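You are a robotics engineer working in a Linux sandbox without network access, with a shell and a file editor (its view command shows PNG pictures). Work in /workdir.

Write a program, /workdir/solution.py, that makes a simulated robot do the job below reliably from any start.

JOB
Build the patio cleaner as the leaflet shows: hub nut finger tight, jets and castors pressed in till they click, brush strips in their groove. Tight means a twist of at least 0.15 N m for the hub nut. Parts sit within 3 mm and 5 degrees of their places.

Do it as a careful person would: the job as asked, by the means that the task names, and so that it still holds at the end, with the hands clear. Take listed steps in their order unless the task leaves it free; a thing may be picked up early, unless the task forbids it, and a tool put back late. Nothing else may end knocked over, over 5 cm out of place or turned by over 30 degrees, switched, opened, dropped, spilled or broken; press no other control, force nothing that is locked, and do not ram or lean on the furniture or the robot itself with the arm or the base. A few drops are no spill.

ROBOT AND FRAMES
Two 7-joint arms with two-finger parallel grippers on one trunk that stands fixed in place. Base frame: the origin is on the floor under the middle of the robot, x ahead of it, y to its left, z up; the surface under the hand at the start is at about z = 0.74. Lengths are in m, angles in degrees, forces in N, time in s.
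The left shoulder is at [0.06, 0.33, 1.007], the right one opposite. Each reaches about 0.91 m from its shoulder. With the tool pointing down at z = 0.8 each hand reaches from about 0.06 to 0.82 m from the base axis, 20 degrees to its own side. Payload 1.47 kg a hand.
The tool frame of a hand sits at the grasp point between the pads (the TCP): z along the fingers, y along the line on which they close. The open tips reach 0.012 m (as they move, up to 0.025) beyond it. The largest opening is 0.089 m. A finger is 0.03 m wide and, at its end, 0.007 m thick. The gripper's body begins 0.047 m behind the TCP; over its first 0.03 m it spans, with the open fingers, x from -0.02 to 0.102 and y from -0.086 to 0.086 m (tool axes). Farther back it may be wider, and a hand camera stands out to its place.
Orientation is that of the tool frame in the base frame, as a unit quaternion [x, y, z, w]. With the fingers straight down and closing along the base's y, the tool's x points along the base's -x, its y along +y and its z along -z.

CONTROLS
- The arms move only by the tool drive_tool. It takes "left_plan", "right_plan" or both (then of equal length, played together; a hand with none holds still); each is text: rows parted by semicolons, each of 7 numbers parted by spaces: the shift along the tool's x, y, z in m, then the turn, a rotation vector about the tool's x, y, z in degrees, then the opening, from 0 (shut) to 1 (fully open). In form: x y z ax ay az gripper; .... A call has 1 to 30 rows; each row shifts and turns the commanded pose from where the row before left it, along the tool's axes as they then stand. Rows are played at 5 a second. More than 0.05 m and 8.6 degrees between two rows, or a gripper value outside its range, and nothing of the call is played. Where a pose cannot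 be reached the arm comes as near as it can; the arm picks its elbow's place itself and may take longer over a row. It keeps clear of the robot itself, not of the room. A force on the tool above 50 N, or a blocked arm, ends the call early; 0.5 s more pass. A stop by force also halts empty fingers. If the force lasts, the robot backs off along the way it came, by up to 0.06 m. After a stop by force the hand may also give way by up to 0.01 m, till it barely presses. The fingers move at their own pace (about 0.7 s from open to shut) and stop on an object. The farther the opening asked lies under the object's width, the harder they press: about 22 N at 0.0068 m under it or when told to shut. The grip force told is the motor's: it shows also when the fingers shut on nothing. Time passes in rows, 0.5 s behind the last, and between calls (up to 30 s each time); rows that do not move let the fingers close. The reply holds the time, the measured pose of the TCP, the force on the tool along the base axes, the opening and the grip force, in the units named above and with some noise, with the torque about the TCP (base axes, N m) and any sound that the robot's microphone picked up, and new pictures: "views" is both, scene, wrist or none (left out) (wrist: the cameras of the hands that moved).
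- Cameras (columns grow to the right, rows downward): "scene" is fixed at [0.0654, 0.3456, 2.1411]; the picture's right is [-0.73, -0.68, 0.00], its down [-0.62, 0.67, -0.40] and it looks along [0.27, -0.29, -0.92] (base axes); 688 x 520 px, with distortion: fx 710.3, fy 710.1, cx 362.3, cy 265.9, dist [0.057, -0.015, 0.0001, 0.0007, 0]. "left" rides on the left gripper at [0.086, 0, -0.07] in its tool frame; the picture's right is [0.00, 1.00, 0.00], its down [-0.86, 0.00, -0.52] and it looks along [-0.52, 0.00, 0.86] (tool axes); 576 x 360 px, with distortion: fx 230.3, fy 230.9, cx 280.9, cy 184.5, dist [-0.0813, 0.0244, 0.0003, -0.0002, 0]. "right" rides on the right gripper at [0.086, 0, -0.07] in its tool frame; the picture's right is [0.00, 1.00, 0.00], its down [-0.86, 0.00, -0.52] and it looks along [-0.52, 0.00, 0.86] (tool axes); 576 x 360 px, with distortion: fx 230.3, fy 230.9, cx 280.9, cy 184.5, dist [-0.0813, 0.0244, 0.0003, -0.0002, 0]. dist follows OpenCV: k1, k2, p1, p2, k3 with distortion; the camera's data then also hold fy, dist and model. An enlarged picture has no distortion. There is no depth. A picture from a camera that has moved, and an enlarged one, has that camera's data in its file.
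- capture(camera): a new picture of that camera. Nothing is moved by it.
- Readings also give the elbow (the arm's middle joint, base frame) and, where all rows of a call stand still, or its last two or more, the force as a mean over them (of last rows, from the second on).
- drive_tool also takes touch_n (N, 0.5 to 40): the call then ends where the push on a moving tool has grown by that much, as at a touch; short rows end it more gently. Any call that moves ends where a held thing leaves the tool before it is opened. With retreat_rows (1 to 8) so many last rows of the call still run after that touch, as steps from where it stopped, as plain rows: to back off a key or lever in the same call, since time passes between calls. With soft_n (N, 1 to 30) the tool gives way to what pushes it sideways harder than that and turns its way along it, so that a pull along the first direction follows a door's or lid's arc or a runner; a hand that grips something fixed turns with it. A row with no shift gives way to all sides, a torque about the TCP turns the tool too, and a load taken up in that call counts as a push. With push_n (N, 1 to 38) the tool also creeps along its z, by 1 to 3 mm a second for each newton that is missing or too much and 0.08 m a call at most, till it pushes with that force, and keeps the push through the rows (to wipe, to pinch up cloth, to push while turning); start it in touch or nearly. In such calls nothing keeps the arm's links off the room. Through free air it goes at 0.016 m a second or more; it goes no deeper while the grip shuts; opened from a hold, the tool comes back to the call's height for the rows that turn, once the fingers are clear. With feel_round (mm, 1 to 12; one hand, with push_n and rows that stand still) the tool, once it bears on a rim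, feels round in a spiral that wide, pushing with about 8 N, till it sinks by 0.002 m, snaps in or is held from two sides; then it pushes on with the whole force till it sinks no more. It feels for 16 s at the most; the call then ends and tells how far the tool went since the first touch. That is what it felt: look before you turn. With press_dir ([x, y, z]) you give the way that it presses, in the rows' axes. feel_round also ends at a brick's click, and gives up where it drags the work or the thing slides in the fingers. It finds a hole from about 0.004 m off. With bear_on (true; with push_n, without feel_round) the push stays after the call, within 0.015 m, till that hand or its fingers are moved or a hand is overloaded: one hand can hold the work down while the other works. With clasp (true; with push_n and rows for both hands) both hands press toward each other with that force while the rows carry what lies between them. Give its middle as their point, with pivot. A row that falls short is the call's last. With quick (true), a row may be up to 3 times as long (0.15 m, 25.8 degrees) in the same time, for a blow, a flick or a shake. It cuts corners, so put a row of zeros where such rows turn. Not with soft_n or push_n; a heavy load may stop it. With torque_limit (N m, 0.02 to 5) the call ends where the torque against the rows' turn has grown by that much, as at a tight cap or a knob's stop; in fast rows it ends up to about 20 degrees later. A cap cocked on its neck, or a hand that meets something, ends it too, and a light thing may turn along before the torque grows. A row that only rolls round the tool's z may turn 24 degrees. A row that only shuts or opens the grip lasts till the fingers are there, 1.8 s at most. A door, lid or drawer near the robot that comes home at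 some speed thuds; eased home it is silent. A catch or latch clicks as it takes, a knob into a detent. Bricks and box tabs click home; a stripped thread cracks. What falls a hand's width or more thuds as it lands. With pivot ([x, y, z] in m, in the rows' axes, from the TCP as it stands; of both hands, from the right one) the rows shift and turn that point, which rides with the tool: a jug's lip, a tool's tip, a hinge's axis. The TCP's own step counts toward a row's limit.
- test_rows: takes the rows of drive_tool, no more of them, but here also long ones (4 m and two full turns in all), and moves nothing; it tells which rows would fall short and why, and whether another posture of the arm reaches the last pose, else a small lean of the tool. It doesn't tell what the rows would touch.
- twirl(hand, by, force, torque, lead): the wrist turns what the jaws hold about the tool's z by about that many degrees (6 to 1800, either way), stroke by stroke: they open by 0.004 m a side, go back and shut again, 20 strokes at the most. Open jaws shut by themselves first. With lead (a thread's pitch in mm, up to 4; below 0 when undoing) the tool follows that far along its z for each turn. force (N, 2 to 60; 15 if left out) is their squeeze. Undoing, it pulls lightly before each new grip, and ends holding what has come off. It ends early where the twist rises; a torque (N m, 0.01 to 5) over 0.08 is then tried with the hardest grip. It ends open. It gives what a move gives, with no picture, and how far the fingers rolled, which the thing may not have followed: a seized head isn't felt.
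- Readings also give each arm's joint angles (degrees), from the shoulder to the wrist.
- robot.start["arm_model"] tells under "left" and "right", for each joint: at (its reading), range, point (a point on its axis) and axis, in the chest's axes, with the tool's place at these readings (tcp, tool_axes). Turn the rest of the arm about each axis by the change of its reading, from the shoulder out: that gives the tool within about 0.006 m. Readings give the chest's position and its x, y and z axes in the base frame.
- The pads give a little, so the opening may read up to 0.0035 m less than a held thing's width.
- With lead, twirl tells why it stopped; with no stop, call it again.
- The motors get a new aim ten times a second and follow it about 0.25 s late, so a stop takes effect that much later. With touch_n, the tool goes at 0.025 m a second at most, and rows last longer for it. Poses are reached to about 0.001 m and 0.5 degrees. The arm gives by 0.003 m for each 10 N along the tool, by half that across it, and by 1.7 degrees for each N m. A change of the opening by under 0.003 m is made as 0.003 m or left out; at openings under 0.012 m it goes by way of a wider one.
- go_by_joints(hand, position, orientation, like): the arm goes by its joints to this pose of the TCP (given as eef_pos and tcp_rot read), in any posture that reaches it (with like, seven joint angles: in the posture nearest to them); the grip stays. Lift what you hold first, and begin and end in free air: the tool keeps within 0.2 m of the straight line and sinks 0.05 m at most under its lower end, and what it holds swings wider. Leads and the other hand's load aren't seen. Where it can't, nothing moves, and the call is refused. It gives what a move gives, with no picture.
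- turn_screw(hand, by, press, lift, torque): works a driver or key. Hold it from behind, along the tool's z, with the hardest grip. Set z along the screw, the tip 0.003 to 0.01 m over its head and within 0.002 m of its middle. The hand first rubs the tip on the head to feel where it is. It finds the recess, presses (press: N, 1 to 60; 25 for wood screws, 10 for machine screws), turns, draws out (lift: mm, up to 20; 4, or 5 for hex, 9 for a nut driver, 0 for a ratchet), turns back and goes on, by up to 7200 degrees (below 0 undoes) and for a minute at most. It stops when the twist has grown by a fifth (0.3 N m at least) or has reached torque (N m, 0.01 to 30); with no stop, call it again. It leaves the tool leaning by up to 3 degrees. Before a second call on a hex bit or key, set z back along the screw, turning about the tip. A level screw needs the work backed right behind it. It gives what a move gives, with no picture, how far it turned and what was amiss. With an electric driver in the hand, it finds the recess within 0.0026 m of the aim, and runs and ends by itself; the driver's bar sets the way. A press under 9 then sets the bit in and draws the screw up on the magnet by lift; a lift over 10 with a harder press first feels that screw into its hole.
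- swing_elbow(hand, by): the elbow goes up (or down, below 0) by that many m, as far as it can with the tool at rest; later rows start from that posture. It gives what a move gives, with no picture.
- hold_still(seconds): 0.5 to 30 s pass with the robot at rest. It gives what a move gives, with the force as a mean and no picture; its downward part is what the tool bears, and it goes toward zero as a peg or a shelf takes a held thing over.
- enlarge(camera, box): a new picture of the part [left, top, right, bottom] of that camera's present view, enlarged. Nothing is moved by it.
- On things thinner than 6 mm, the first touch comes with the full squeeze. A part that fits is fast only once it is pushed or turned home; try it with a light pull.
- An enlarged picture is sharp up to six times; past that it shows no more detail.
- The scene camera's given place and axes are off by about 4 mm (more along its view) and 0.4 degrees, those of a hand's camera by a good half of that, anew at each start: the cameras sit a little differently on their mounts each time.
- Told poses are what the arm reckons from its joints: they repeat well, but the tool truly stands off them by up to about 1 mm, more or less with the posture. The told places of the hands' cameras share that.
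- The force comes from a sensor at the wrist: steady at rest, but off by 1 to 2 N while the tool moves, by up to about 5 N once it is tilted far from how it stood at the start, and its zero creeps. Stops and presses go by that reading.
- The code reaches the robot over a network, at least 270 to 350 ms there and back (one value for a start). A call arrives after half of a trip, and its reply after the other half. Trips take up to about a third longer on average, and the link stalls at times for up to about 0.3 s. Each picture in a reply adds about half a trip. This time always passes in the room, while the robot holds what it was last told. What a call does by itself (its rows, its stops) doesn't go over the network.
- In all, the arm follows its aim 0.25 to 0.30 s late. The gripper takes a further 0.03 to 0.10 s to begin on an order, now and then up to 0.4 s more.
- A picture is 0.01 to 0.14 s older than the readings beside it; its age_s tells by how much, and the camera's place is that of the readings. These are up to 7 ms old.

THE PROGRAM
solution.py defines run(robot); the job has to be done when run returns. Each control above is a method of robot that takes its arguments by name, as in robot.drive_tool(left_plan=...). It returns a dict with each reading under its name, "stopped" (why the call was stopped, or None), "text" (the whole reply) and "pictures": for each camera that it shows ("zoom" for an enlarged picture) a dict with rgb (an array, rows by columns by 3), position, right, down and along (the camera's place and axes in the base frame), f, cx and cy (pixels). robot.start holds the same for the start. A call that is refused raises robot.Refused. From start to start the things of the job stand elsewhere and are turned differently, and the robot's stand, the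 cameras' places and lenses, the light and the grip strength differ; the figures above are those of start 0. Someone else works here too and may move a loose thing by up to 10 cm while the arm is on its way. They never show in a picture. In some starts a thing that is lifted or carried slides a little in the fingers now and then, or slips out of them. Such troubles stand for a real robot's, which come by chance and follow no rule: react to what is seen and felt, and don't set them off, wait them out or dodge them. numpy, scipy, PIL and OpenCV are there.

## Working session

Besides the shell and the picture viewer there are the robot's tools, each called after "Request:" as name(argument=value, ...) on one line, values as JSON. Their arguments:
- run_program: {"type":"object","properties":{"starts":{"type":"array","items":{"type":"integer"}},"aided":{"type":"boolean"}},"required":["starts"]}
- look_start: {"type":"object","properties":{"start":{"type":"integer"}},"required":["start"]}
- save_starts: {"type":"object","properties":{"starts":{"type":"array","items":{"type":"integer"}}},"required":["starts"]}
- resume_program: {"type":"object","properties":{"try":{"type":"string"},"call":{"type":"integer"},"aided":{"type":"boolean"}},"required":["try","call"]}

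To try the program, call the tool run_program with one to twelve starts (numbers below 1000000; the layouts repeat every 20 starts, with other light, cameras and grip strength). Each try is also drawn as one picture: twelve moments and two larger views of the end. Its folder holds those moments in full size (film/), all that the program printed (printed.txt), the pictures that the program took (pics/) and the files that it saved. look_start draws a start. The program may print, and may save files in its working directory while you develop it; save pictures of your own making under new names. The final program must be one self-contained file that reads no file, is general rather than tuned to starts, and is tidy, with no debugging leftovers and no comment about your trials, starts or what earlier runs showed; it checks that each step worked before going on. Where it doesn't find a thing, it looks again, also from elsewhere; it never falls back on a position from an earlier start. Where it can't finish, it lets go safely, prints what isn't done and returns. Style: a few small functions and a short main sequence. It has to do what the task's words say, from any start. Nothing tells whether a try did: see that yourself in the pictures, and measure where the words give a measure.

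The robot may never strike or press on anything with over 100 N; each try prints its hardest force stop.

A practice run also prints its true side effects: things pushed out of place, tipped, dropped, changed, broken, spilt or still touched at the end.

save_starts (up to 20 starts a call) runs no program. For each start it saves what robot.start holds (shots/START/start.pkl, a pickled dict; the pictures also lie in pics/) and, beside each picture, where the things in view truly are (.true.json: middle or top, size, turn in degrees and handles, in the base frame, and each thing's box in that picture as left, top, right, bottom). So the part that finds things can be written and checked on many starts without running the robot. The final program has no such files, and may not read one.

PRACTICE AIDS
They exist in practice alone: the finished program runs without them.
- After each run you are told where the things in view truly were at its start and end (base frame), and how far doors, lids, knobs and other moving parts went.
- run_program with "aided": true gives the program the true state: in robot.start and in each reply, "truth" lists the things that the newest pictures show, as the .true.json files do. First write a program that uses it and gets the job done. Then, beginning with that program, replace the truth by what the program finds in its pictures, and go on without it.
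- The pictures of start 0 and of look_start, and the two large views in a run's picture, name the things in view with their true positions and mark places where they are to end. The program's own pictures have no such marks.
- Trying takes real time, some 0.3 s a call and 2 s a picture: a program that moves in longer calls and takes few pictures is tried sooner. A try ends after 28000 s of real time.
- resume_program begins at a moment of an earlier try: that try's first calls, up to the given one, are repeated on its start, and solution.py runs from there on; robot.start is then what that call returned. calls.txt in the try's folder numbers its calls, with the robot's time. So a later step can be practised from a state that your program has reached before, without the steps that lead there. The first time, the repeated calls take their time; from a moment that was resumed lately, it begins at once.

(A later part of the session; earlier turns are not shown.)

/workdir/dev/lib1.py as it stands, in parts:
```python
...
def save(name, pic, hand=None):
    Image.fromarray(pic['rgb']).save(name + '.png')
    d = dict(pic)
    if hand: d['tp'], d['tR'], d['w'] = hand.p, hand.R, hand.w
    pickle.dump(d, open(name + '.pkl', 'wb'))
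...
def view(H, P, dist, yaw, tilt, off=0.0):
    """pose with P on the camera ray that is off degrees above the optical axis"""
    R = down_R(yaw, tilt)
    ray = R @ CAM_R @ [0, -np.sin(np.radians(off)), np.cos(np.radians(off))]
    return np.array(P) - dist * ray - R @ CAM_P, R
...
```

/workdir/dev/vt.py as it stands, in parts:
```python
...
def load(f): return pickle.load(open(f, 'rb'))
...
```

View /workdir/runs/042_start108/film.png

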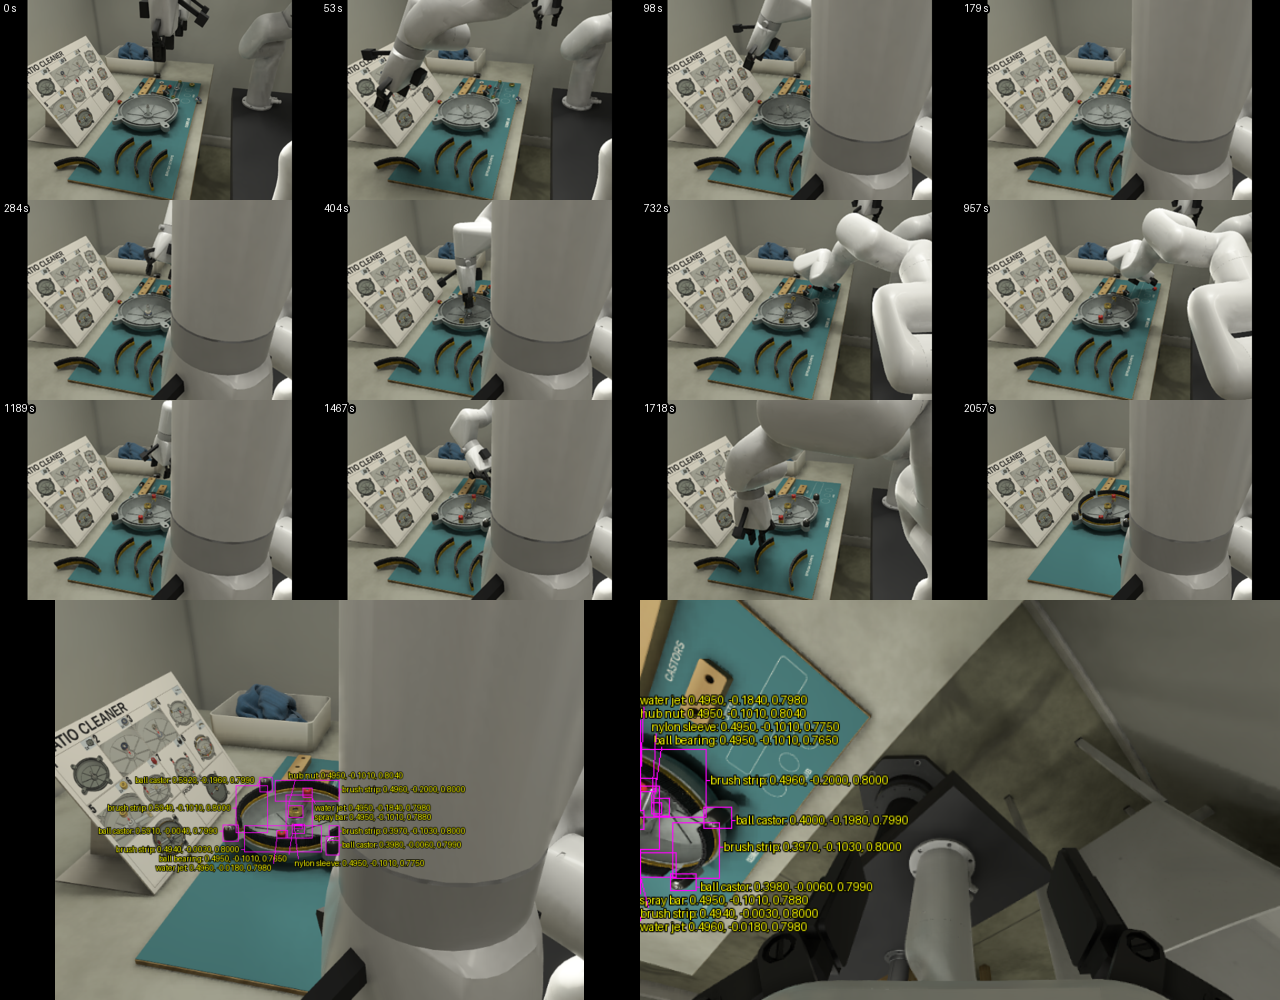

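Request:
run_program(starts=[112,113,114,115,116,117,118,119])

```text
start 112: the program ran to its end; ended at 1690 s after 683 calls; force stops 0; side effects: none; picture: runs/043_start112/film.png
truly, at the start (base frame, m): ball bearing middle [0.273, -0.264, 0.755], turned -13.0 degrees; nylon sleeve middle [0.372, -0.232, 0.755], turned 166.0 degrees; spray bar middle [0.289, -0.396, 0.758], turned 83.0 degrees; brush strip middle [0.321, 0.199, 0.766], turned 101.0 degrees; brush strip middle [0.395, 0.19, 0.766], turned -90.0 degrees; brush strip middle [0.457, 0.19, 0.766], turned -90.0 degrees; brush strip middle [0.58, 0.271, 0.763], turned -123.0 degrees; hub nut middle [0.453, -0.355, 0.757], turned -103.0 degrees; water jet middle [0.48, -0.286, 0.759], turned -49.0 degrees; water jet middle [0.569, -0.316, 0.759], turned -74.0 degrees; ball castor middle [0.482, -0.217, 0.764], turned -1.0 degrees; ball castor middle [0.631, -0.174, 0.753], turned -159.0 degrees; ball castor middle [0.395, -0.326, 0.763], turned 78.0 degrees; ball castor middle [0.366, -0.275, 0.764], turned 166.0 degrees; cleaner deck middle [0.445, -0.05, 0.779], turned -90.0 degrees; cleaner job board middle [0.425, -0.05, 0.754], turned -90.0 degrees
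truly, at the end (base frame, m): ball bearing middle [0.446, -0.051, 0.765], turned 5.0 degrees; nylon sleeve middle [0.446, -0.051, 0.775], turned 149.0 degrees; spray bar middle [0.446, -0.051, 0.788], turned -91.0 degrees; brush strip middle [0.348, -0.052, 0.8], turned 91.0 degrees; brush strip middle [0.545, -0.05, 0.8], turned -89.0 degrees; brush strip middle [0.444, 0.048, 0.8], turned 1.0 degrees; brush strip middle [0.448, -0.15, 0.8], turned -179.0 degrees; hub nut middle [0.446, -0.051, 0.804], turned 21.0 degrees; water jet middle [0.448, 0.032, 0.798], turned -4.0 degrees; water jet middle [0.444, -0.134, 0.798], turned -12.0 degrees; ball castor middle [0.349, 0.044, 0.799], turned -156.0 degrees; ball castor middle [0.352, -0.149, 0.799], turned -36.0 degrees; ball castor middle [0.544, -0.146, 0.799], turned -100.0 degrees; ball castor middle [0.541, 0.047, 0.799], turned -171.0 degrees

start 113: the program ran to its end; ended at 1561 s after 642 calls; force stops 0; side effects: none; picture: runs/043_start113/film.png
truly, at the start (base frame, m): ball bearing middle [0.353, -0.153, 0.755], turned -30.0 degrees; nylon sleeve middle [0.519, -0.303, 0.755], turned 9.0 degrees; spray bar middle [0.427, -0.25, 0.758], turned -90.0 degrees; brush strip middle [0.383, 0.24, 0.766], turned -90.0 degrees; brush strip middle [0.445, 0.24, 0.766], turned -90.0 degrees; brush strip middle [0.507, 0.24, 0.766], turned -90.0 degrees; brush strip middle [0.595, 0.335, 0.766], turned -112.0 degrees; hub nut middle [0.341, -0.042, 0.757], turned -76.0 degrees; water jet middle [0.502, -0.146, 0.759], turned 24.0 degrees; water jet middle [0.349, -0.354, 0.759], turned -110.0 degrees; ball castor middle [0.656, -0.18, 0.753], turned -12.0 degrees; ball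 castor middle [0.614, -0.23, 0.764], turned -170.0 degrees; ball castor middle [0.468, -0.348, 0.764], turned 156.0 degrees; ball castor middle [0.613, -0.321, 0.763], turned 174.0 degrees; cleaner deck middle [0.495, 0.0, 0.779], turned -90.0 degrees; cleaner job board middle [0.475, 0.0, 0.754], turned -90.0 degrees
truly, at the end (base frame, m): ball bearing middle [0.495, -0.002, 0.765], turned 33.0 degrees; nylon sleeve middle [0.495, -0.002, 0.775], turned 129.0 degrees; spray bar middle [0.495, -0.002, 0.788], turned -87.0 degrees; brush strip middle [0.491, 0.096, 0.8], turned 3.0 degrees; brush strip middle [0.594, 0.002, 0.8], turned -87.0 degrees; brush strip middle [0.397, -0.005, 0.8], turned 92.0 degrees; brush strip middle [0.499, -0.101, 0.8], turned -178.0 degrees; hub nut middle [0.495, -0.002, 0.804], turned -85.0 degrees; water jet middle [0.499, -0.085, 0.798], turned 63.0 degrees; water jet middle [0.492, 0.081, 0.798], turned -79.0 degrees; ball castor middle [0.403, -0.102, 0.799], turned -99.0 degrees; ball castor middle [0.588, 0.098, 0.799], turned 103.0 degrees; ball castor middle [0.595, -0.095, 0.799], turned -109.0 degrees; ball castor middle [0.396, 0.091, 0.799], turned 82.0 degrees

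start 114: the program ran to its end; ended at 1677 s after 694 calls; force stops 0; side effects: none; picture: runs/043_start114/film.png
truly, at the start (base frame, m): ball bearing middle [0.313, -0.129, 0.752], turned 51.0 degrees; nylon sleeve middle [0.525, -0.254, 0.755], turned 107.0 degrees; spray bar middle [0.427, -0.2, 0.758], turned -90.0 degrees; brush strip middle [0.383, 0.29, 0.766], turned -90.0 degrees; brush strip middle [0.445, 0.29, 0.766], turned -90.0 degrees; brush strip middle [0.551, 0.37, 0.766], turned -85.0 degrees; brush strip middle [0.624, 0.299, 0.766], turned -99.0 degrees; hub nut middle [0.371, -0.307, 0.757], turned 131.0 degrees; water jet middle [0.605, -0.117, 0.759], turned 23.0 degrees; water jet middle [0.467, -0.257, 0.759], turned -65.0 degrees; ball castor middle [0.48, -0.102, 0.764], turned 157.0 degrees; ball castor middle [0.534, -0.113, 0.764], turned -134.0 degrees; ball castor middle [0.645, -0.295, 0.754], turned -41.0 degrees; ball castor middle [0.534, -0.298, 0.764], turned 151.0 degrees; cleaner deck middle [0.495, 0.05, 0.779], turned -90.0 degrees; cleaner job board middle [0.475, 0.05, 0.754], turned -90.0 degrees
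truly, at the end (base frame, m): ball bearing middle [0.496, 0.05, 0.765], turned -87.0 degrees; nylon sleeve middle [0.496, 0.05, 0.775], turned -173.0 degrees; spray bar middle [0.496, 0.049, 0.788], turned -91.0 degrees; brush strip middle [0.497, -0.049, 0.8], turned -180.0 degrees; brush strip middle [0.595, 0.051, 0.8], turned -89.0 degrees; brush strip middle [0.495, 0.148, 0.8], turned 1.0 degrees; brush strip middle [0.398, 0.049, 0.8], turned 90.0 degrees; hub nut middle [0.496, 0.05, 0.804], turned -175.0 degrees; water jet middle [0.495, -0.034, 0.798], turned -123.0 degrees; water jet middle [0.498, 0.132, 0.798], turned -102.0 degrees; ball castor middle [0.401, -0.047, 0.799], turned -75.0 degrees; ball castor middle [0.399, 0.145, 0.799], turned 101.0 degrees; ball castor middle [0.591, 0.147, 0.799], turned -163.0 degrees; ball castor middle [0.593, -0.046, 0.799], turned -105.0 degrees

start 115: the program ran to its end; ended at 1832 s after 734 calls; force stops 0; side effects: none; picture: runs/043_start115/film.png
truly, at the start (base frame, m): ball bearing middle [0.271, -0.222, 0.755], turned -100.0 degrees; nylon sleeve middle [0.451, -0.435, 0.755], turned -161.0 degrees; spray bar middle [0.377, -0.35, 0.758], turned -90.0 degrees; brush strip middle [0.285, 0.153, 0.766], turned -81.0 degrees; brush strip middle [0.395, 0.14, 0.766], turned -90.0 degrees; brush strip middle [0.457, 0.14, 0.766], turned -90.0 degrees; brush strip middle [0.613, 0.23, 0.755], turned 108.0 degrees; hub nut middle [0.324, -0.415, 0.757], turned -34.0 degrees; water jet middle [0.57, -0.303, 0.759], turned 5.0 degrees; water jet middle [0.481, -0.349, 0.759], turned 176.0 degrees; ball castor middle [0.603, -0.253, 0.753], turned 82.0 degrees; ball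 castor middle [0.482, -0.292, 0.763], turned 135.0 degrees; ball castor middle [0.569, -0.37, 0.764], turned 156.0 degrees; ball castor middle [0.482, -0.434, 0.764], turned 158.0 degrees; cleaner deck middle [0.445, -0.1, 0.779], turned -90.0 degrees; cleaner job board middle [0.425, -0.1, 0.754], turned -90.0 degrees
truly, at the end (base frame, m): ball bearing middle [0.445, -0.1, 0.765], turned -94.0 degrees; nylon sleeve middle [0.445, -0.1, 0.775], turned -114.0 degrees; spray bar middle [0.445, -0.1, 0.788], turned 85.0 degrees; brush strip middle [0.455, -0.002, 0.8], turned -6.0 degrees; brush strip middle [0.543, -0.109, 0.8], turned -95.0 degrees; brush strip middle [0.435, -0.198, 0.8], turned 174.0 degrees; brush strip middle [0.346, -0.09, 0.8], turned 84.0 degrees; hub nut middle [0.445, -0.1, 0.804], turned 5.0 degrees; water jet middle [0.452, -0.017, 0.798], turned -105.0 degrees; water jet middle [0.438, -0.182, 0.798], turned 173.0 degrees; ball castor middle [0.55, -0.014, 0.799], turned 94.0 degrees; ball castor middle [0.359, 0.005, 0.799], turned 146.0 degrees; ball castor middle [0.531, -0.205, 0.799], turned 155.0 degrees; ball castor middle [0.339, -0.186, 0.799], turned -102.0 degrees

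start 116: the program ran to its end; ended at 1816 s after 742 calls; force stops 0; side effects: none; picture: runs/043_start116/film.png
truly, at the start (base frame, m): ball bearing middle [0.392, -0.086, 0.755], turned -167.0 degrees; nylon sleeve middle [0.385, -0.251, 0.755], turned 10.0 degrees; spray bar middle [0.466, -0.29, 0.758], turned -107.0 degrees; brush strip middle [0.433, 0.29, 0.766], turned -90.0 degrees; brush strip middle [0.495, 0.29, 0.766], turned -90.0 degrees; brush strip middle [0.571, 0.328, 0.766], turned -62.0 degrees; brush strip middle [0.717, 0.363, 0.755], turned -93.0 degrees; hub nut middle [0.563, -0.256, 0.757], turned 58.0 degrees; water jet middle [0.679, -0.137, 0.759], turned 124.0 degrees; water jet middle [0.579, -0.301, 0.759], turned -115.0 degrees; ball castor middle [0.531, -0.102, 0.764], turned 103.0 degrees; ball castor middle [0.582, -0.14, 0.764], turned 145.0 degrees; ball castor middle [0.664, -0.321, 0.757], turned -95.0 degrees; ball castor middle [0.693, -0.219, 0.754], turned 85.0 degrees; cleaner deck middle [0.545, 0.05, 0.779], turned -90.0 degrees; cleaner job board middle [0.525, 0.05, 0.754], turned -90.0 degrees
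truly, at the end (base frame, m): ball bearing middle [0.544, 0.05, 0.765], turned -176.0 degrees; nylon sleeve middle [0.544, 0.05, 0.775], turned 36.0 degrees; spray bar middle [0.544, 0.05, 0.788], turned -99.0 degrees; brush strip middle [0.53, -0.048, 0.8], turned 171.0 degrees; brush strip middle [0.447, 0.064, 0.8], turned 81.0 degrees; brush strip middle [0.558, 0.148, 0.8], turned -8.0 degrees; brush strip middle [0.642, 0.036, 0.8], turned -98.0 degrees; hub nut middle [0.544, 0.05, 0.804], turned 6.0 degrees; water jet middle [0.558, 0.132, 0.798], turned 2.0 degrees; water jet middle [0.531, -0.032, 0.798], turned 71.0 degrees; ball castor middle [0.654, 0.131, 0.799], turned 66.0 degrees; ball castor middle [0.625, -0.06, 0.799], turned -72.0 degrees; ball castor middle [0.463, 0.159, 0.799], turned 83.0 degrees; ball castor middle [0.435, -0.031, 0.799], turned -132.0 degrees

start 117: the program ran to its end; ended at 1798 s after 726 calls; force stops 0; side effects: none; picture: runs/043_start117/film.png
truly, at the start (base frame, m): ball bearing middle [0.365, -0.15, 0.753], turned -23.0 degrees; nylon sleeve middle [0.578, -0.266, 0.755], turned 62.0 degrees; spray bar middle [0.483, -0.25, 0.758], turned 100.0 degrees; brush strip middle [0.396, 0.292, 0.766], turned -150.0 degrees; brush strip middle [0.495, 0.29, 0.766], turned -90.0 degrees; brush strip middle [0.557, 0.29, 0.766], turned -90.0 degrees; brush strip middle [0.66, 0.322, 0.766], turned 60.0 degrees; hub nut middle [0.417, -0.265, 0.757], turned 79.0 degrees; water jet middle [0.669, -0.186, 0.759], turned -51.0 degrees; water jet middle [0.592, -0.196, 0.759], turned -164.0 degrees; ball castor middle [0.582, -0.1, 0.764], turned -5.0 degrees; ball castor middle [0.703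, -0.136, 0.753], turned 28.0 degrees; ball castor middle [0.715, -0.311, 0.753], turned 6.0 degrees; ball castor middle [0.715, -0.262, 0.753], turned -4.0 degrees; cleaner deck middle [0.545, 0.05, 0.779], turned -90.0 degrees; cleaner job board middle [0.525, 0.05, 0.754], turned -90.0 degrees
truly, at the end (base frame, m): ball bearing middle [0.544, 0.049, 0.765], turned 133.0 degrees; nylon sleeve middle [0.544, 0.05, 0.775], turned 109.0 degrees; spray bar middle [0.544, 0.05, 0.788], turned 79.0 degrees; brush strip middle [0.528, -0.048, 0.8], turned 170.0 degrees; brush strip middle [0.641, 0.034, 0.8], turned -99.0 degrees; brush strip middle [0.559, 0.147, 0.8], turned -9.0 degrees; brush strip middle [0.447, 0.065, 0.8], turned 81.0 degrees; hub nut middle [0.544, 0.05, 0.804], turned 113.0 degrees; water jet middle [0.559, 0.131, 0.798], turned -89.0 degrees; water jet middle [0.529, -0.032, 0.798], turned 97.0 degrees; ball castor middle [0.624, -0.061, 0.799], turned -99.0 degrees; ball castor middle [0.464, 0.16, 0.799], turned -171.0 degrees; ball castor middle [0.654, 0.129, 0.799], turned -66.0 degrees; ball castor middle [0.434, -0.03, 0.799], turned -77.0 degrees

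start 118: the program ran to its end; ended at 1685 s after 711 calls; force stops 0; side effects: none; picture: runs/043_start118/film.png
truly, at the start (base frame, m): ball bearing middle [0.37, -0.265, 0.755], turned -90.0 degrees; nylon sleeve middle [0.481, -0.447, 0.755], turned 90.0 degrees; spray bar middle [0.427, -0.35, 0.758], turned -90.0 degrees; brush strip middle [0.384, 0.14, 0.766], turned -90.0 degrees; brush strip middle [0.446, 0.14, 0.766], turned -90.0 degrees; brush strip middle [0.508, 0.14, 0.766], turned -90.0 degrees; brush strip middle [0.605, 0.177, 0.766], turned -66.0 degrees; hub nut middle [0.34, -0.419, 0.757], turned -143.0 degrees; water jet middle [0.652, -0.317, 0.749], turned 171.0 degrees; water jet middle [0.476, -0.409, 0.759], turned -57.0 degrees; ball castor middle [0.517, -0.264, 0.764], turned 47.0 degrees; ball castor middle [0.662, -0.29, 0.753], turned -59.0 degrees; ball castor middle [0.532, -0.451, 0.764], turned 173.0 degrees; ball castor middle [0.607, -0.434, 0.763], turned 149.0 degrees; cleaner deck middle [0.495, -0.1, 0.779], turned -90.0 degrees; cleaner job board middle [0.475, -0.1, 0.754], turned -90.0 degrees
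truly, at the end (base frame, m): ball bearing middle [0.495, -0.101, 0.765], turned -75.0 degrees; nylon sleeve middle [0.495, -0.1, 0.775], turned -151.0 degrees; spray bar middle [0.495, -0.1, 0.788], turned 90.0 degrees; brush strip middle [0.495, -0.199, 0.8], turned -180.0 degrees; brush strip middle [0.396, -0.101, 0.8], turned 91.0 degrees; brush strip middle [0.494, -0.002, 0.8], turned 1.0 degrees; brush strip middle [0.593, -0.1, 0.8], turned -89.0 degrees; hub nut middle [0.494, -0.101, 0.804], turned -89.0 degrees; water jet middle [0.495, -0.183, 0.798], turned 74.0 degrees; water jet middle [0.494, -0.017, 0.798], turned -83.0 degrees; ball castor middle [0.591, -0.196, 0.799], turned -77.0 degrees; ball castor middle [0.59, -0.004, 0.799], turned -4.0 degrees; ball castor middle [0.398, -0.005, 0.799], turned 175.0 degrees; ball castor middle [0.399, -0.198, 0.799], turned -75.0 degrees

start 119: the program ran to its end; ended at 1703 s after 649 calls; force stops 0; side effects: none; picture: runs/043_start119/film.png
truly, at the start (base frame, m): ball bearing middle [0.369, -0.214, 0.755], turned -42.0 degrees; nylon sleeve middle [0.468, -0.35, 0.755], turned -24.0 degrees; spray bar middle [0.427, -0.25, 0.758], turned -90.0 degrees; brush strip middle [0.347, 0.249, 0.766], turned 57.0 degrees; brush strip middle [0.445, 0.24, 0.766], turned -90.0 degrees; brush strip middle [0.507, 0.24, 0.766], turned -90.0 degrees; brush strip middle [0.625, 0.236, 0.763], turned -72.0 degrees; hub nut middle [0.347, -0.315, 0.757], turned -87.0 degrees; water jet middle [0.468, -0.168, 0.759], turned -36.0 degrees; water jet middle [0.629, -0.315, 0.759], turned 79.0 degrees; ball castor middle [0.573, -0.165, 0.774], turned -90.0 degrees; ball castor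 middle [0.661, -0.195, 0.753], turned -50.0 degrees; ball castor middle [0.337, -0.04, 0.764], turned -106.0 degrees; ball castor middle [0.626, -0.357, 0.763], turned -165.0 degrees; cleaner deck middle [0.495, 0.0, 0.779], turned -90.0 degrees; cleaner job board middle [0.475, 0.0, 0.754], turned -90.0 degrees
truly, at the end (base frame, m): ball bearing middle [0.496, -0.001, 0.765], turned -32.0 degrees; nylon sleeve middle [0.496, -0.001, 0.775], turned 16.0 degrees; spray bar middle [0.496, -0.001, 0.788], turned -96.0 degrees; brush strip middle [0.488, -0.1, 0.8], turned 175.0 degrees; brush strip middle [0.398, 0.008, 0.8], turned 85.0 degrees; brush strip middle [0.505, 0.097, 0.8], turned -5.0 degrees; brush strip middle [0.595, -0.01, 0.8], turned -95.0 degrees; hub nut middle [0.496, -0.001, 0.804], turned -61.0 degrees; water jet middle [0.487, -0.084, 0.798], turned 112.0 degrees; water jet middle [0.505, 0.081, 0.798], turned -84.0 degrees; ball castor middle [0.584, -0.106, 0.799], turned -76.0 degrees; ball castor middle [0.392, -0.088, 0.799], turned -129.0 degrees; ball castor middle [0.601, 0.086, 0.799], turned 59.0 degrees; ball castor middle [0.409, 0.103, 0.799], turned 162.0 degrees
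```

```bash
cd /workdir; md5sum solution.py runs/04[23]_start*/solution.py | awk '{print $1}' | sort | uniq -c; cat runs/04[23]_start*/printed.txt | wc -c; cat > dev/final_measure.py <<'E'
import numpy as np
# start: bar x y yaw | strips x y yaw *4 | jets x y *2 | castors x y *4
D='''100 545 -51 -92 447 -47 88 547 48 -1 644 -53 -91 542 -149 178 543 -134 547 32 644 43 446 -144 638 -149 451 48
101 443 -2 -100 431 -100 173 456 96 -7 345 9 83 541 -15 -97 456 80 429 -84 359 105 526 -110 335 -86 550 81
102 443 -51 90 439 47 3 345 -55 92 448 -150 -178 542 -47 -88 443 32 444 -134 543 -143 343 41 536 49 351 -151
103 595 0 -91 694 3 -88 592 98 2 597 -99 -179 497 -2 91 593 -83 597 83 496 93 694 -94 501 -99 688 99
104 490 104 -92 589 102 -91 492 202 -1 391 105 89 488 5 178 494 187 486 21 396 202 391 10 584 5 588 198
105 595 -48 -89 594 51 1 595 -146 -180 497 -48 90 694 -48 -90 593 35 597 -131 691 49 499 -144 499 48 692 -143
106 494 1 -96 593 -8 -95 485 -98 174 502 99 -5 397 9 85 503 83 486 -82 598 88 390 -87 407 105 582 -104
107 543 53 -93 540 -47 179 545 151 -2 641 49 -92 444 56 88 539 -30 546 135 450 152 443 -41 642 145 636 -47
108 495 -101 89 494 -3 1 594 -101 -89 397 -103 90 496 -200 -180 496 -18 495 -184 591 -4 398 -6 400 -198 592 -196
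109 491 102 -104 506 200 -9 394 118 81 477 4 171 589 87 -99 511 182 471 21 601 182 381 22 412 212 571 -8
110 494 1 -91 495 -98 -180 593 1 -90 493 99 1 395 0 90 495 84 493 -82 399 -96 591 -95 590 97 397 96
111 545 0 -93 546 -98 180 546 99 0 644 1 -89 447 0 90 550 83 541 -82 449 96 641 97 642 -95 450 -97
112 446 -51 -91 348 -52 91 545 -50 -89 444 48 1 448 -150 -179 448 32 444 -134 349 44 352 -149 544 -146 541 47
113 495 -2 -87 491 96 3 594 2 -87 397 -5 92 499 -101 -178 499 -85 492 81 403 -102 588 98 595 -95 396 91
114 496 49 -91 497 -49 -180 595 51 -89 495 148 1 398 49 90 495 -34 498 132 401 -47 399 145 591 147 593 -46
115 445 -100 85 455 -2 -6 543 -109 -95 435 -198 174 346 -90 84 452 -17 438 -182 550 -14 359 5 531 -205 339 -186
116 544 50 -99 530 -48 171 447 64 81 558 148 -8 642 36 -98 558 132 531 -32 654 131 625 -60 463 159 435 -31
117 544 50 79 528 -48 170 641 34 -99 559 147 -9 447 65 81 559 131 529 -32 624 -61 464 160 654 129 434 -30
118 495 -100 90 495 -199 -180 396 -101 91 494 -2 1 593 -100 -89 495 -183 494 -17 591 -196 590 -4 398 -5 399 -198
119 496 -1 -96 488 -100 175 398 8 85 505 97 -5 595 -10 -95 487 -84 505 81 584 -106 392 -88 601 86 409 103'''
W=[]
for l in D.split('\n'):
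    v=np.array(l.split(),float); bar=v[1]+1j*v[2]; S=v[4:16].reshape(4,3); J=v[16:20].view(complex); C=v[20:28].view(complex)
    c=C.mean(); yaw=np.angle(-((C-c)**4).sum())/4
    def miss(p,r,a0,n): return max(min(abs(q-c-r*np.exp(1j*(a0+k*2*np.pi/n))) for k in range(n)) for q in p)
    W.append([abs(bar-c),miss(J,83.1,np.radians(v[3]),2),miss(C,136,yaw+np.pi/4,4),miss(S[:,0]+1j*S[:,1],98.7,yaw,4),np.abs((S[:,2]-np.degrees(yaw)+45)%90-45).max(),abs(np.degrees(yaw))])
print('worst: hub, jets, castors, strips (mm), strip angle, deck turn:',np.max(W,0).round(1))
E
python3 dev/final_measure.py; ls runs/042_start100/pics | tail -4; cat runs/042_start100/pics/$(ls runs/042_start100/pics | grep json | tail -1) | head -c 700; echo; for d in runs/04[23]_start*; do echo -n "$(basename $d | cut -c10-):$(grep -c twirl $d/calls.txt) "; done
```

```text
     21 b2c9ce1b8b9371c6f89582c7aae76888
0
worst: hub, jets, castors, strips (mm), strip angle, deck turn: [0.9 1.4 0.6 1.4 1.  9.1]
725_zoom.json
725_zoom.png
726_zoom.json
726_zoom.png
{"position": [0.5419, -0.0736, 0.9992], "right": [0.052, -0.9349, 0.3512], "down": [-0.9738, 0.0305, 0.2252], "along": [-0.2213, -0.3537, -0.9088], "f": 232.2, "cx": 303.4, "cy": 198.3, "age_s": 0.036}
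100:4 101:4 102:4 103:5 104:4 105:5 106:4 107:4 108:5 109:4 110:4 111:5 112:5 113:5 114:4 115:4 116:4 117:4 118:4 119:4 
```

```bash
cd /workdir; cat > dev/events.py <<'E'
import sys,glob,json,numpy as np,os
for d in sorted(glob.glob('runs/%s_start*'%sys.argv[1])):
    calls=[l.split() for l in open(d+'/calls.txt')]; calls=[(float(c[1]),c[3]) for c in calls]
    idx=[i for i,c in enumerate(calls) if c[1]=='enlarge']; fs=sorted(glob.glob(d+'/pics/*_zoom.json'),key=lambda f:int(os.path.basename(f).split('_')[0]))
    P=[json.load(open(f)) for f in fs]; assert len(P)==len(idx),(len(P),len(idx))
    z=np.array([p['position'][2] for p in P]); tile=np.abs(z-1.08)<0.004
    out=[]; k=20
    while k<len(P)-1:
        if tile[k] and tile[k+1] and not tile[k-1]:
            n=0
            while k+n<len(P) and tile[k+n]: n+=1
            gaps=np.diff([c[0] for c in calls[idx[k-1]:idx[k]]]).round(1)
            prev='insp' if abs(z[k-1]-z[k-2])<0.003 and 0.94<z[k-1]<1.01 else 'z%.0f'%(1000*z[k-1])
            out.append('   t%.0f tiles%d %s after %s %s'%(calls[idx[k]][0],n,os.path.basename(fs[k-1])[:-10],prev,'' if prev=='insp' else ' '.join(map(str,gaps)))); k+=n
        k+=1
    print(d[9:]); print('\n'.join(out)) if out else None
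E
python3 dev/events.py 041
```

```text
start27
   t362 tiles9 168 after insp 
start31
   t612 tiles2 236 after insp 
   t840 tiles2 331 after z840 1.3 1.0 2.3 1.4 1.5 5.5 1.5 4.4 4.8 1.9 4.5
start34
   t671 tiles2 262 after z924 7.2 3.0 1.2 1.3 1.2 1.2 1.5 3.7
start72
   t648 tiles2 246 after z818 1.7 4.6
   t1166 tiles2 494 after z871 1.5 1.1 2.2 1.3 1.4 2.5 1.7 3.7
start77
start82
start86
   t359 tiles9 177 after insp 
   t1646 tiles2 708 after z903 1.9 4.6
start87
   t346 tiles9 169 after insp 
   t1390 tiles2 601 after z903 2.0 3.9
start89
start91
   t600 tiles2 224 after z872 1.5 1.1 2.2 1.3 1.4 4.2 1.6 4.6
   t1078 tiles2 466 after insp 
start93
   t768 tiles2 312 after z850 1.5 1.0 2.3 1.7 1.4 2.8 1.7 5.6
   t1177 tiles2 512 after z881 1.4 1.1 2.2 1.2 1.4 6.8 1.6 5.0
start98
   t374 tiles2 174 after z893 1.9 1.1 2.4 1.3 1.6 1.9 1.9 2.4
   t875 tiles2 339 after z869 2.1 6.6
   t1284 tiles2 516 after z933 1.7 1.1 2.4 2.1 1.8 7.0 1.2
   t1454 tiles2 595 after z851 1.4 1.2 2.4 1.3 1.5 3.6 1.7 4.7
   t1495 tiles2 615 after z894 1.6 1.1 2.4 1.9 1.7 2.7 1.8 2.4
```

```bash
cd /workdir; python3 dev/events.py '04[23]'
```

```text
start100
start101
   t197 tiles2 078 after z833 1.3 1.2 2.3 1.4 1.6 1.7 1.8 6.2
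   t1670 tiles2 718 after z902 1.5 1.1 2.3 1.4 1.5 1.6 1.7 4.2
start102
   t712 tiles2 277 after z878 1.8 1.1 2.2 1.2 1.4 6.0 1.7 5.7
   t1073 tiles2 448 after z918 1.4 1.1 2.2 1.2 1.4 1.7 1.7 3.3
start103
start104
   t383 tiles9 180 after insp 
start105
start106
   t356 tiles9 170 after insp 
start107
   t225 tiles2 110 after z891 1.8 2.8
   t378 tiles9 184 after insp 
   t1045 tiles2 443 after z918 1.5 1.2 2.3 1.7 1.6 2.1 1.7 5.5
start108
   t857 tiles2 326 after z896 1.6 1.1 2.3 1.4 1.5 2.0 1.7 2.8
   t1802 tiles2 751 after z902 1.8 1.1 2.3 1.3 1.6 2.3 1.7 3.4
   t1849 tiles2 775 after z903 1.9 1.1 2.3 1.3 1.6 1.5 3.0 1.8 3.0
start109
   t183 tiles2 072 after z892 1.8 1.2 2.3 1.5 1.5 2.1 1.5 3.6
start110
   t891 tiles2 357 after z874 1.6 1.0 2.4 1.2 1.6 2.8 1.7 3.2
start111
   t757 tiles2 298 after z840 1.7 5.2
start112
   t613 tiles2 230 after insp 
   t1134 tiles2 469 after z887 1.5 1.1 2.5 2.1 1.5 4.0
start113
   t1376 tiles2 603 after z902 1.9 5.1
start114
   t623 tiles2 235 after insp 
start115
   t940 tiles2 378 after z929 7.0 1.5 4.4 3.4
   t1409 tiles2 598 after insp 
start116
start117
   t402 tiles2 188 after z893 1.4 1.0 2.3 1.3 1.5 1.6 1.8 2.8
   t890 tiles2 347 after z908 1.3 1.3 2.3 1.3 1.5 6.1 5.0 1.3 4.6
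   t1074 tiles2 436 after z918 1.5 1.3 2.3 1.5 1.4 2.2 5.4 1.9 4.6
start118
   t1003 tiles2 414 after z919 7.2 1.0 1.3 1.2 1.2 1.3 2.0 3.9 1.3 1.2 1.3 1.2
start119
   t381 tiles2 163 after z892 2.0 5.1
```

```bash
cd /workdir; python3 - <<'E'
import glob,os
from PIL import Image,ImageDraw
def zs(d): return sorted(glob.glob(d+'/pics/*_zoom.png'),key=lambda f:int(os.path.basename(f).split('_')[0]))
ds=sorted(glob.glob('runs/04[23]_start*')); W,H=320,200
im=Image.new('RGB',(5*W,4*H))
for i,d in enumerate(ds):
    p=Image.open(zs(d)[-1]).convert('RGB').resize((W,H)); ImageDraw.Draw(p).text((3,3),d[-3:],fill='yellow'); im.paste(p,(i%5*W,i//5*H))
im.save('pics/final_ends.png')
ev=[(101,78),(102,277),(108,751),(117,188),(112,469),(115,378),(118,414)]
im=Image.new('RGB',(5*W,len(ev)*H))
for r,(s,k) in enumerate(ev):
    f=zs([d for d in ds if d.endswith(str(s))][0]); j=[int(os.path.basename(x).split('_')[0]) for x in f].index(k)
    for c,x in enumerate([f[j-1],f[j],f[j+1],f[j+3],f[j+4]]):
        p=Image.open(x).convert('RGB').resize((W,H)); ImageDraw.Draw(p).text((3,3),'%d %s'%(s,os.path.basename(x)[:3]),fill='yellow'); im.paste(p,(c*W,r*H))
im.save('pics/final_events.png')
E
```

```text
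(no output)
```

View /workdir/pics/final_ends.png

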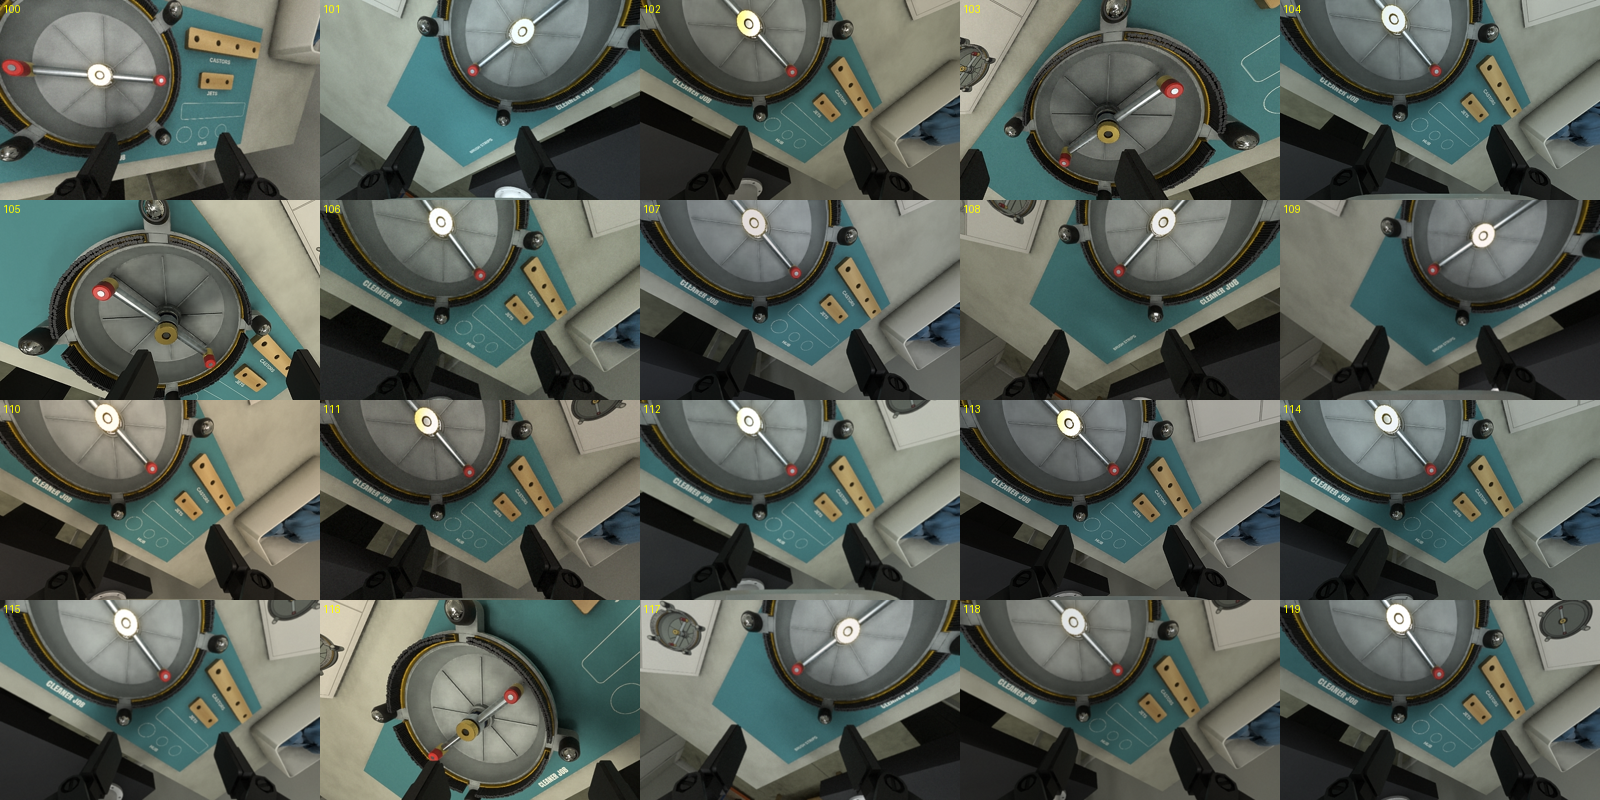

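View /workdir/pics/final_events.png

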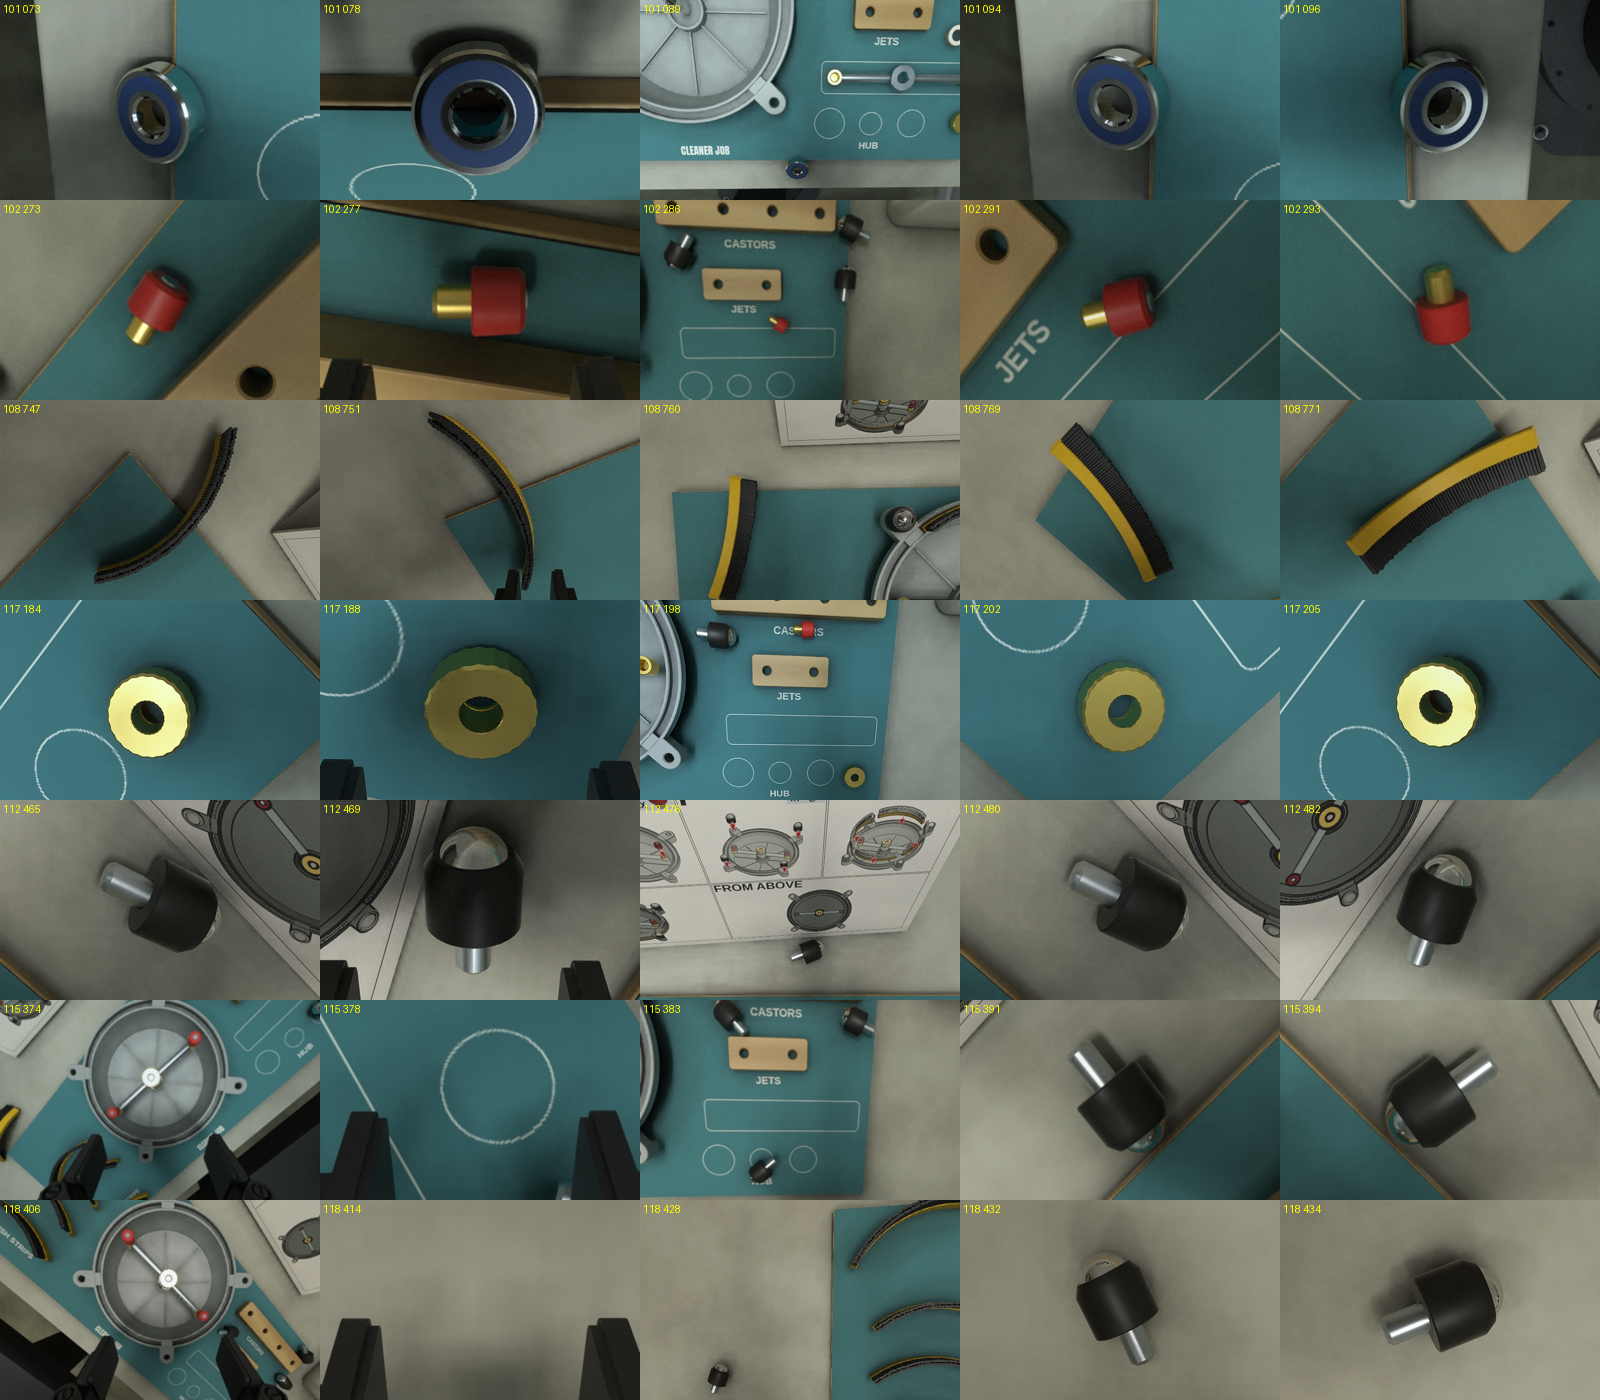

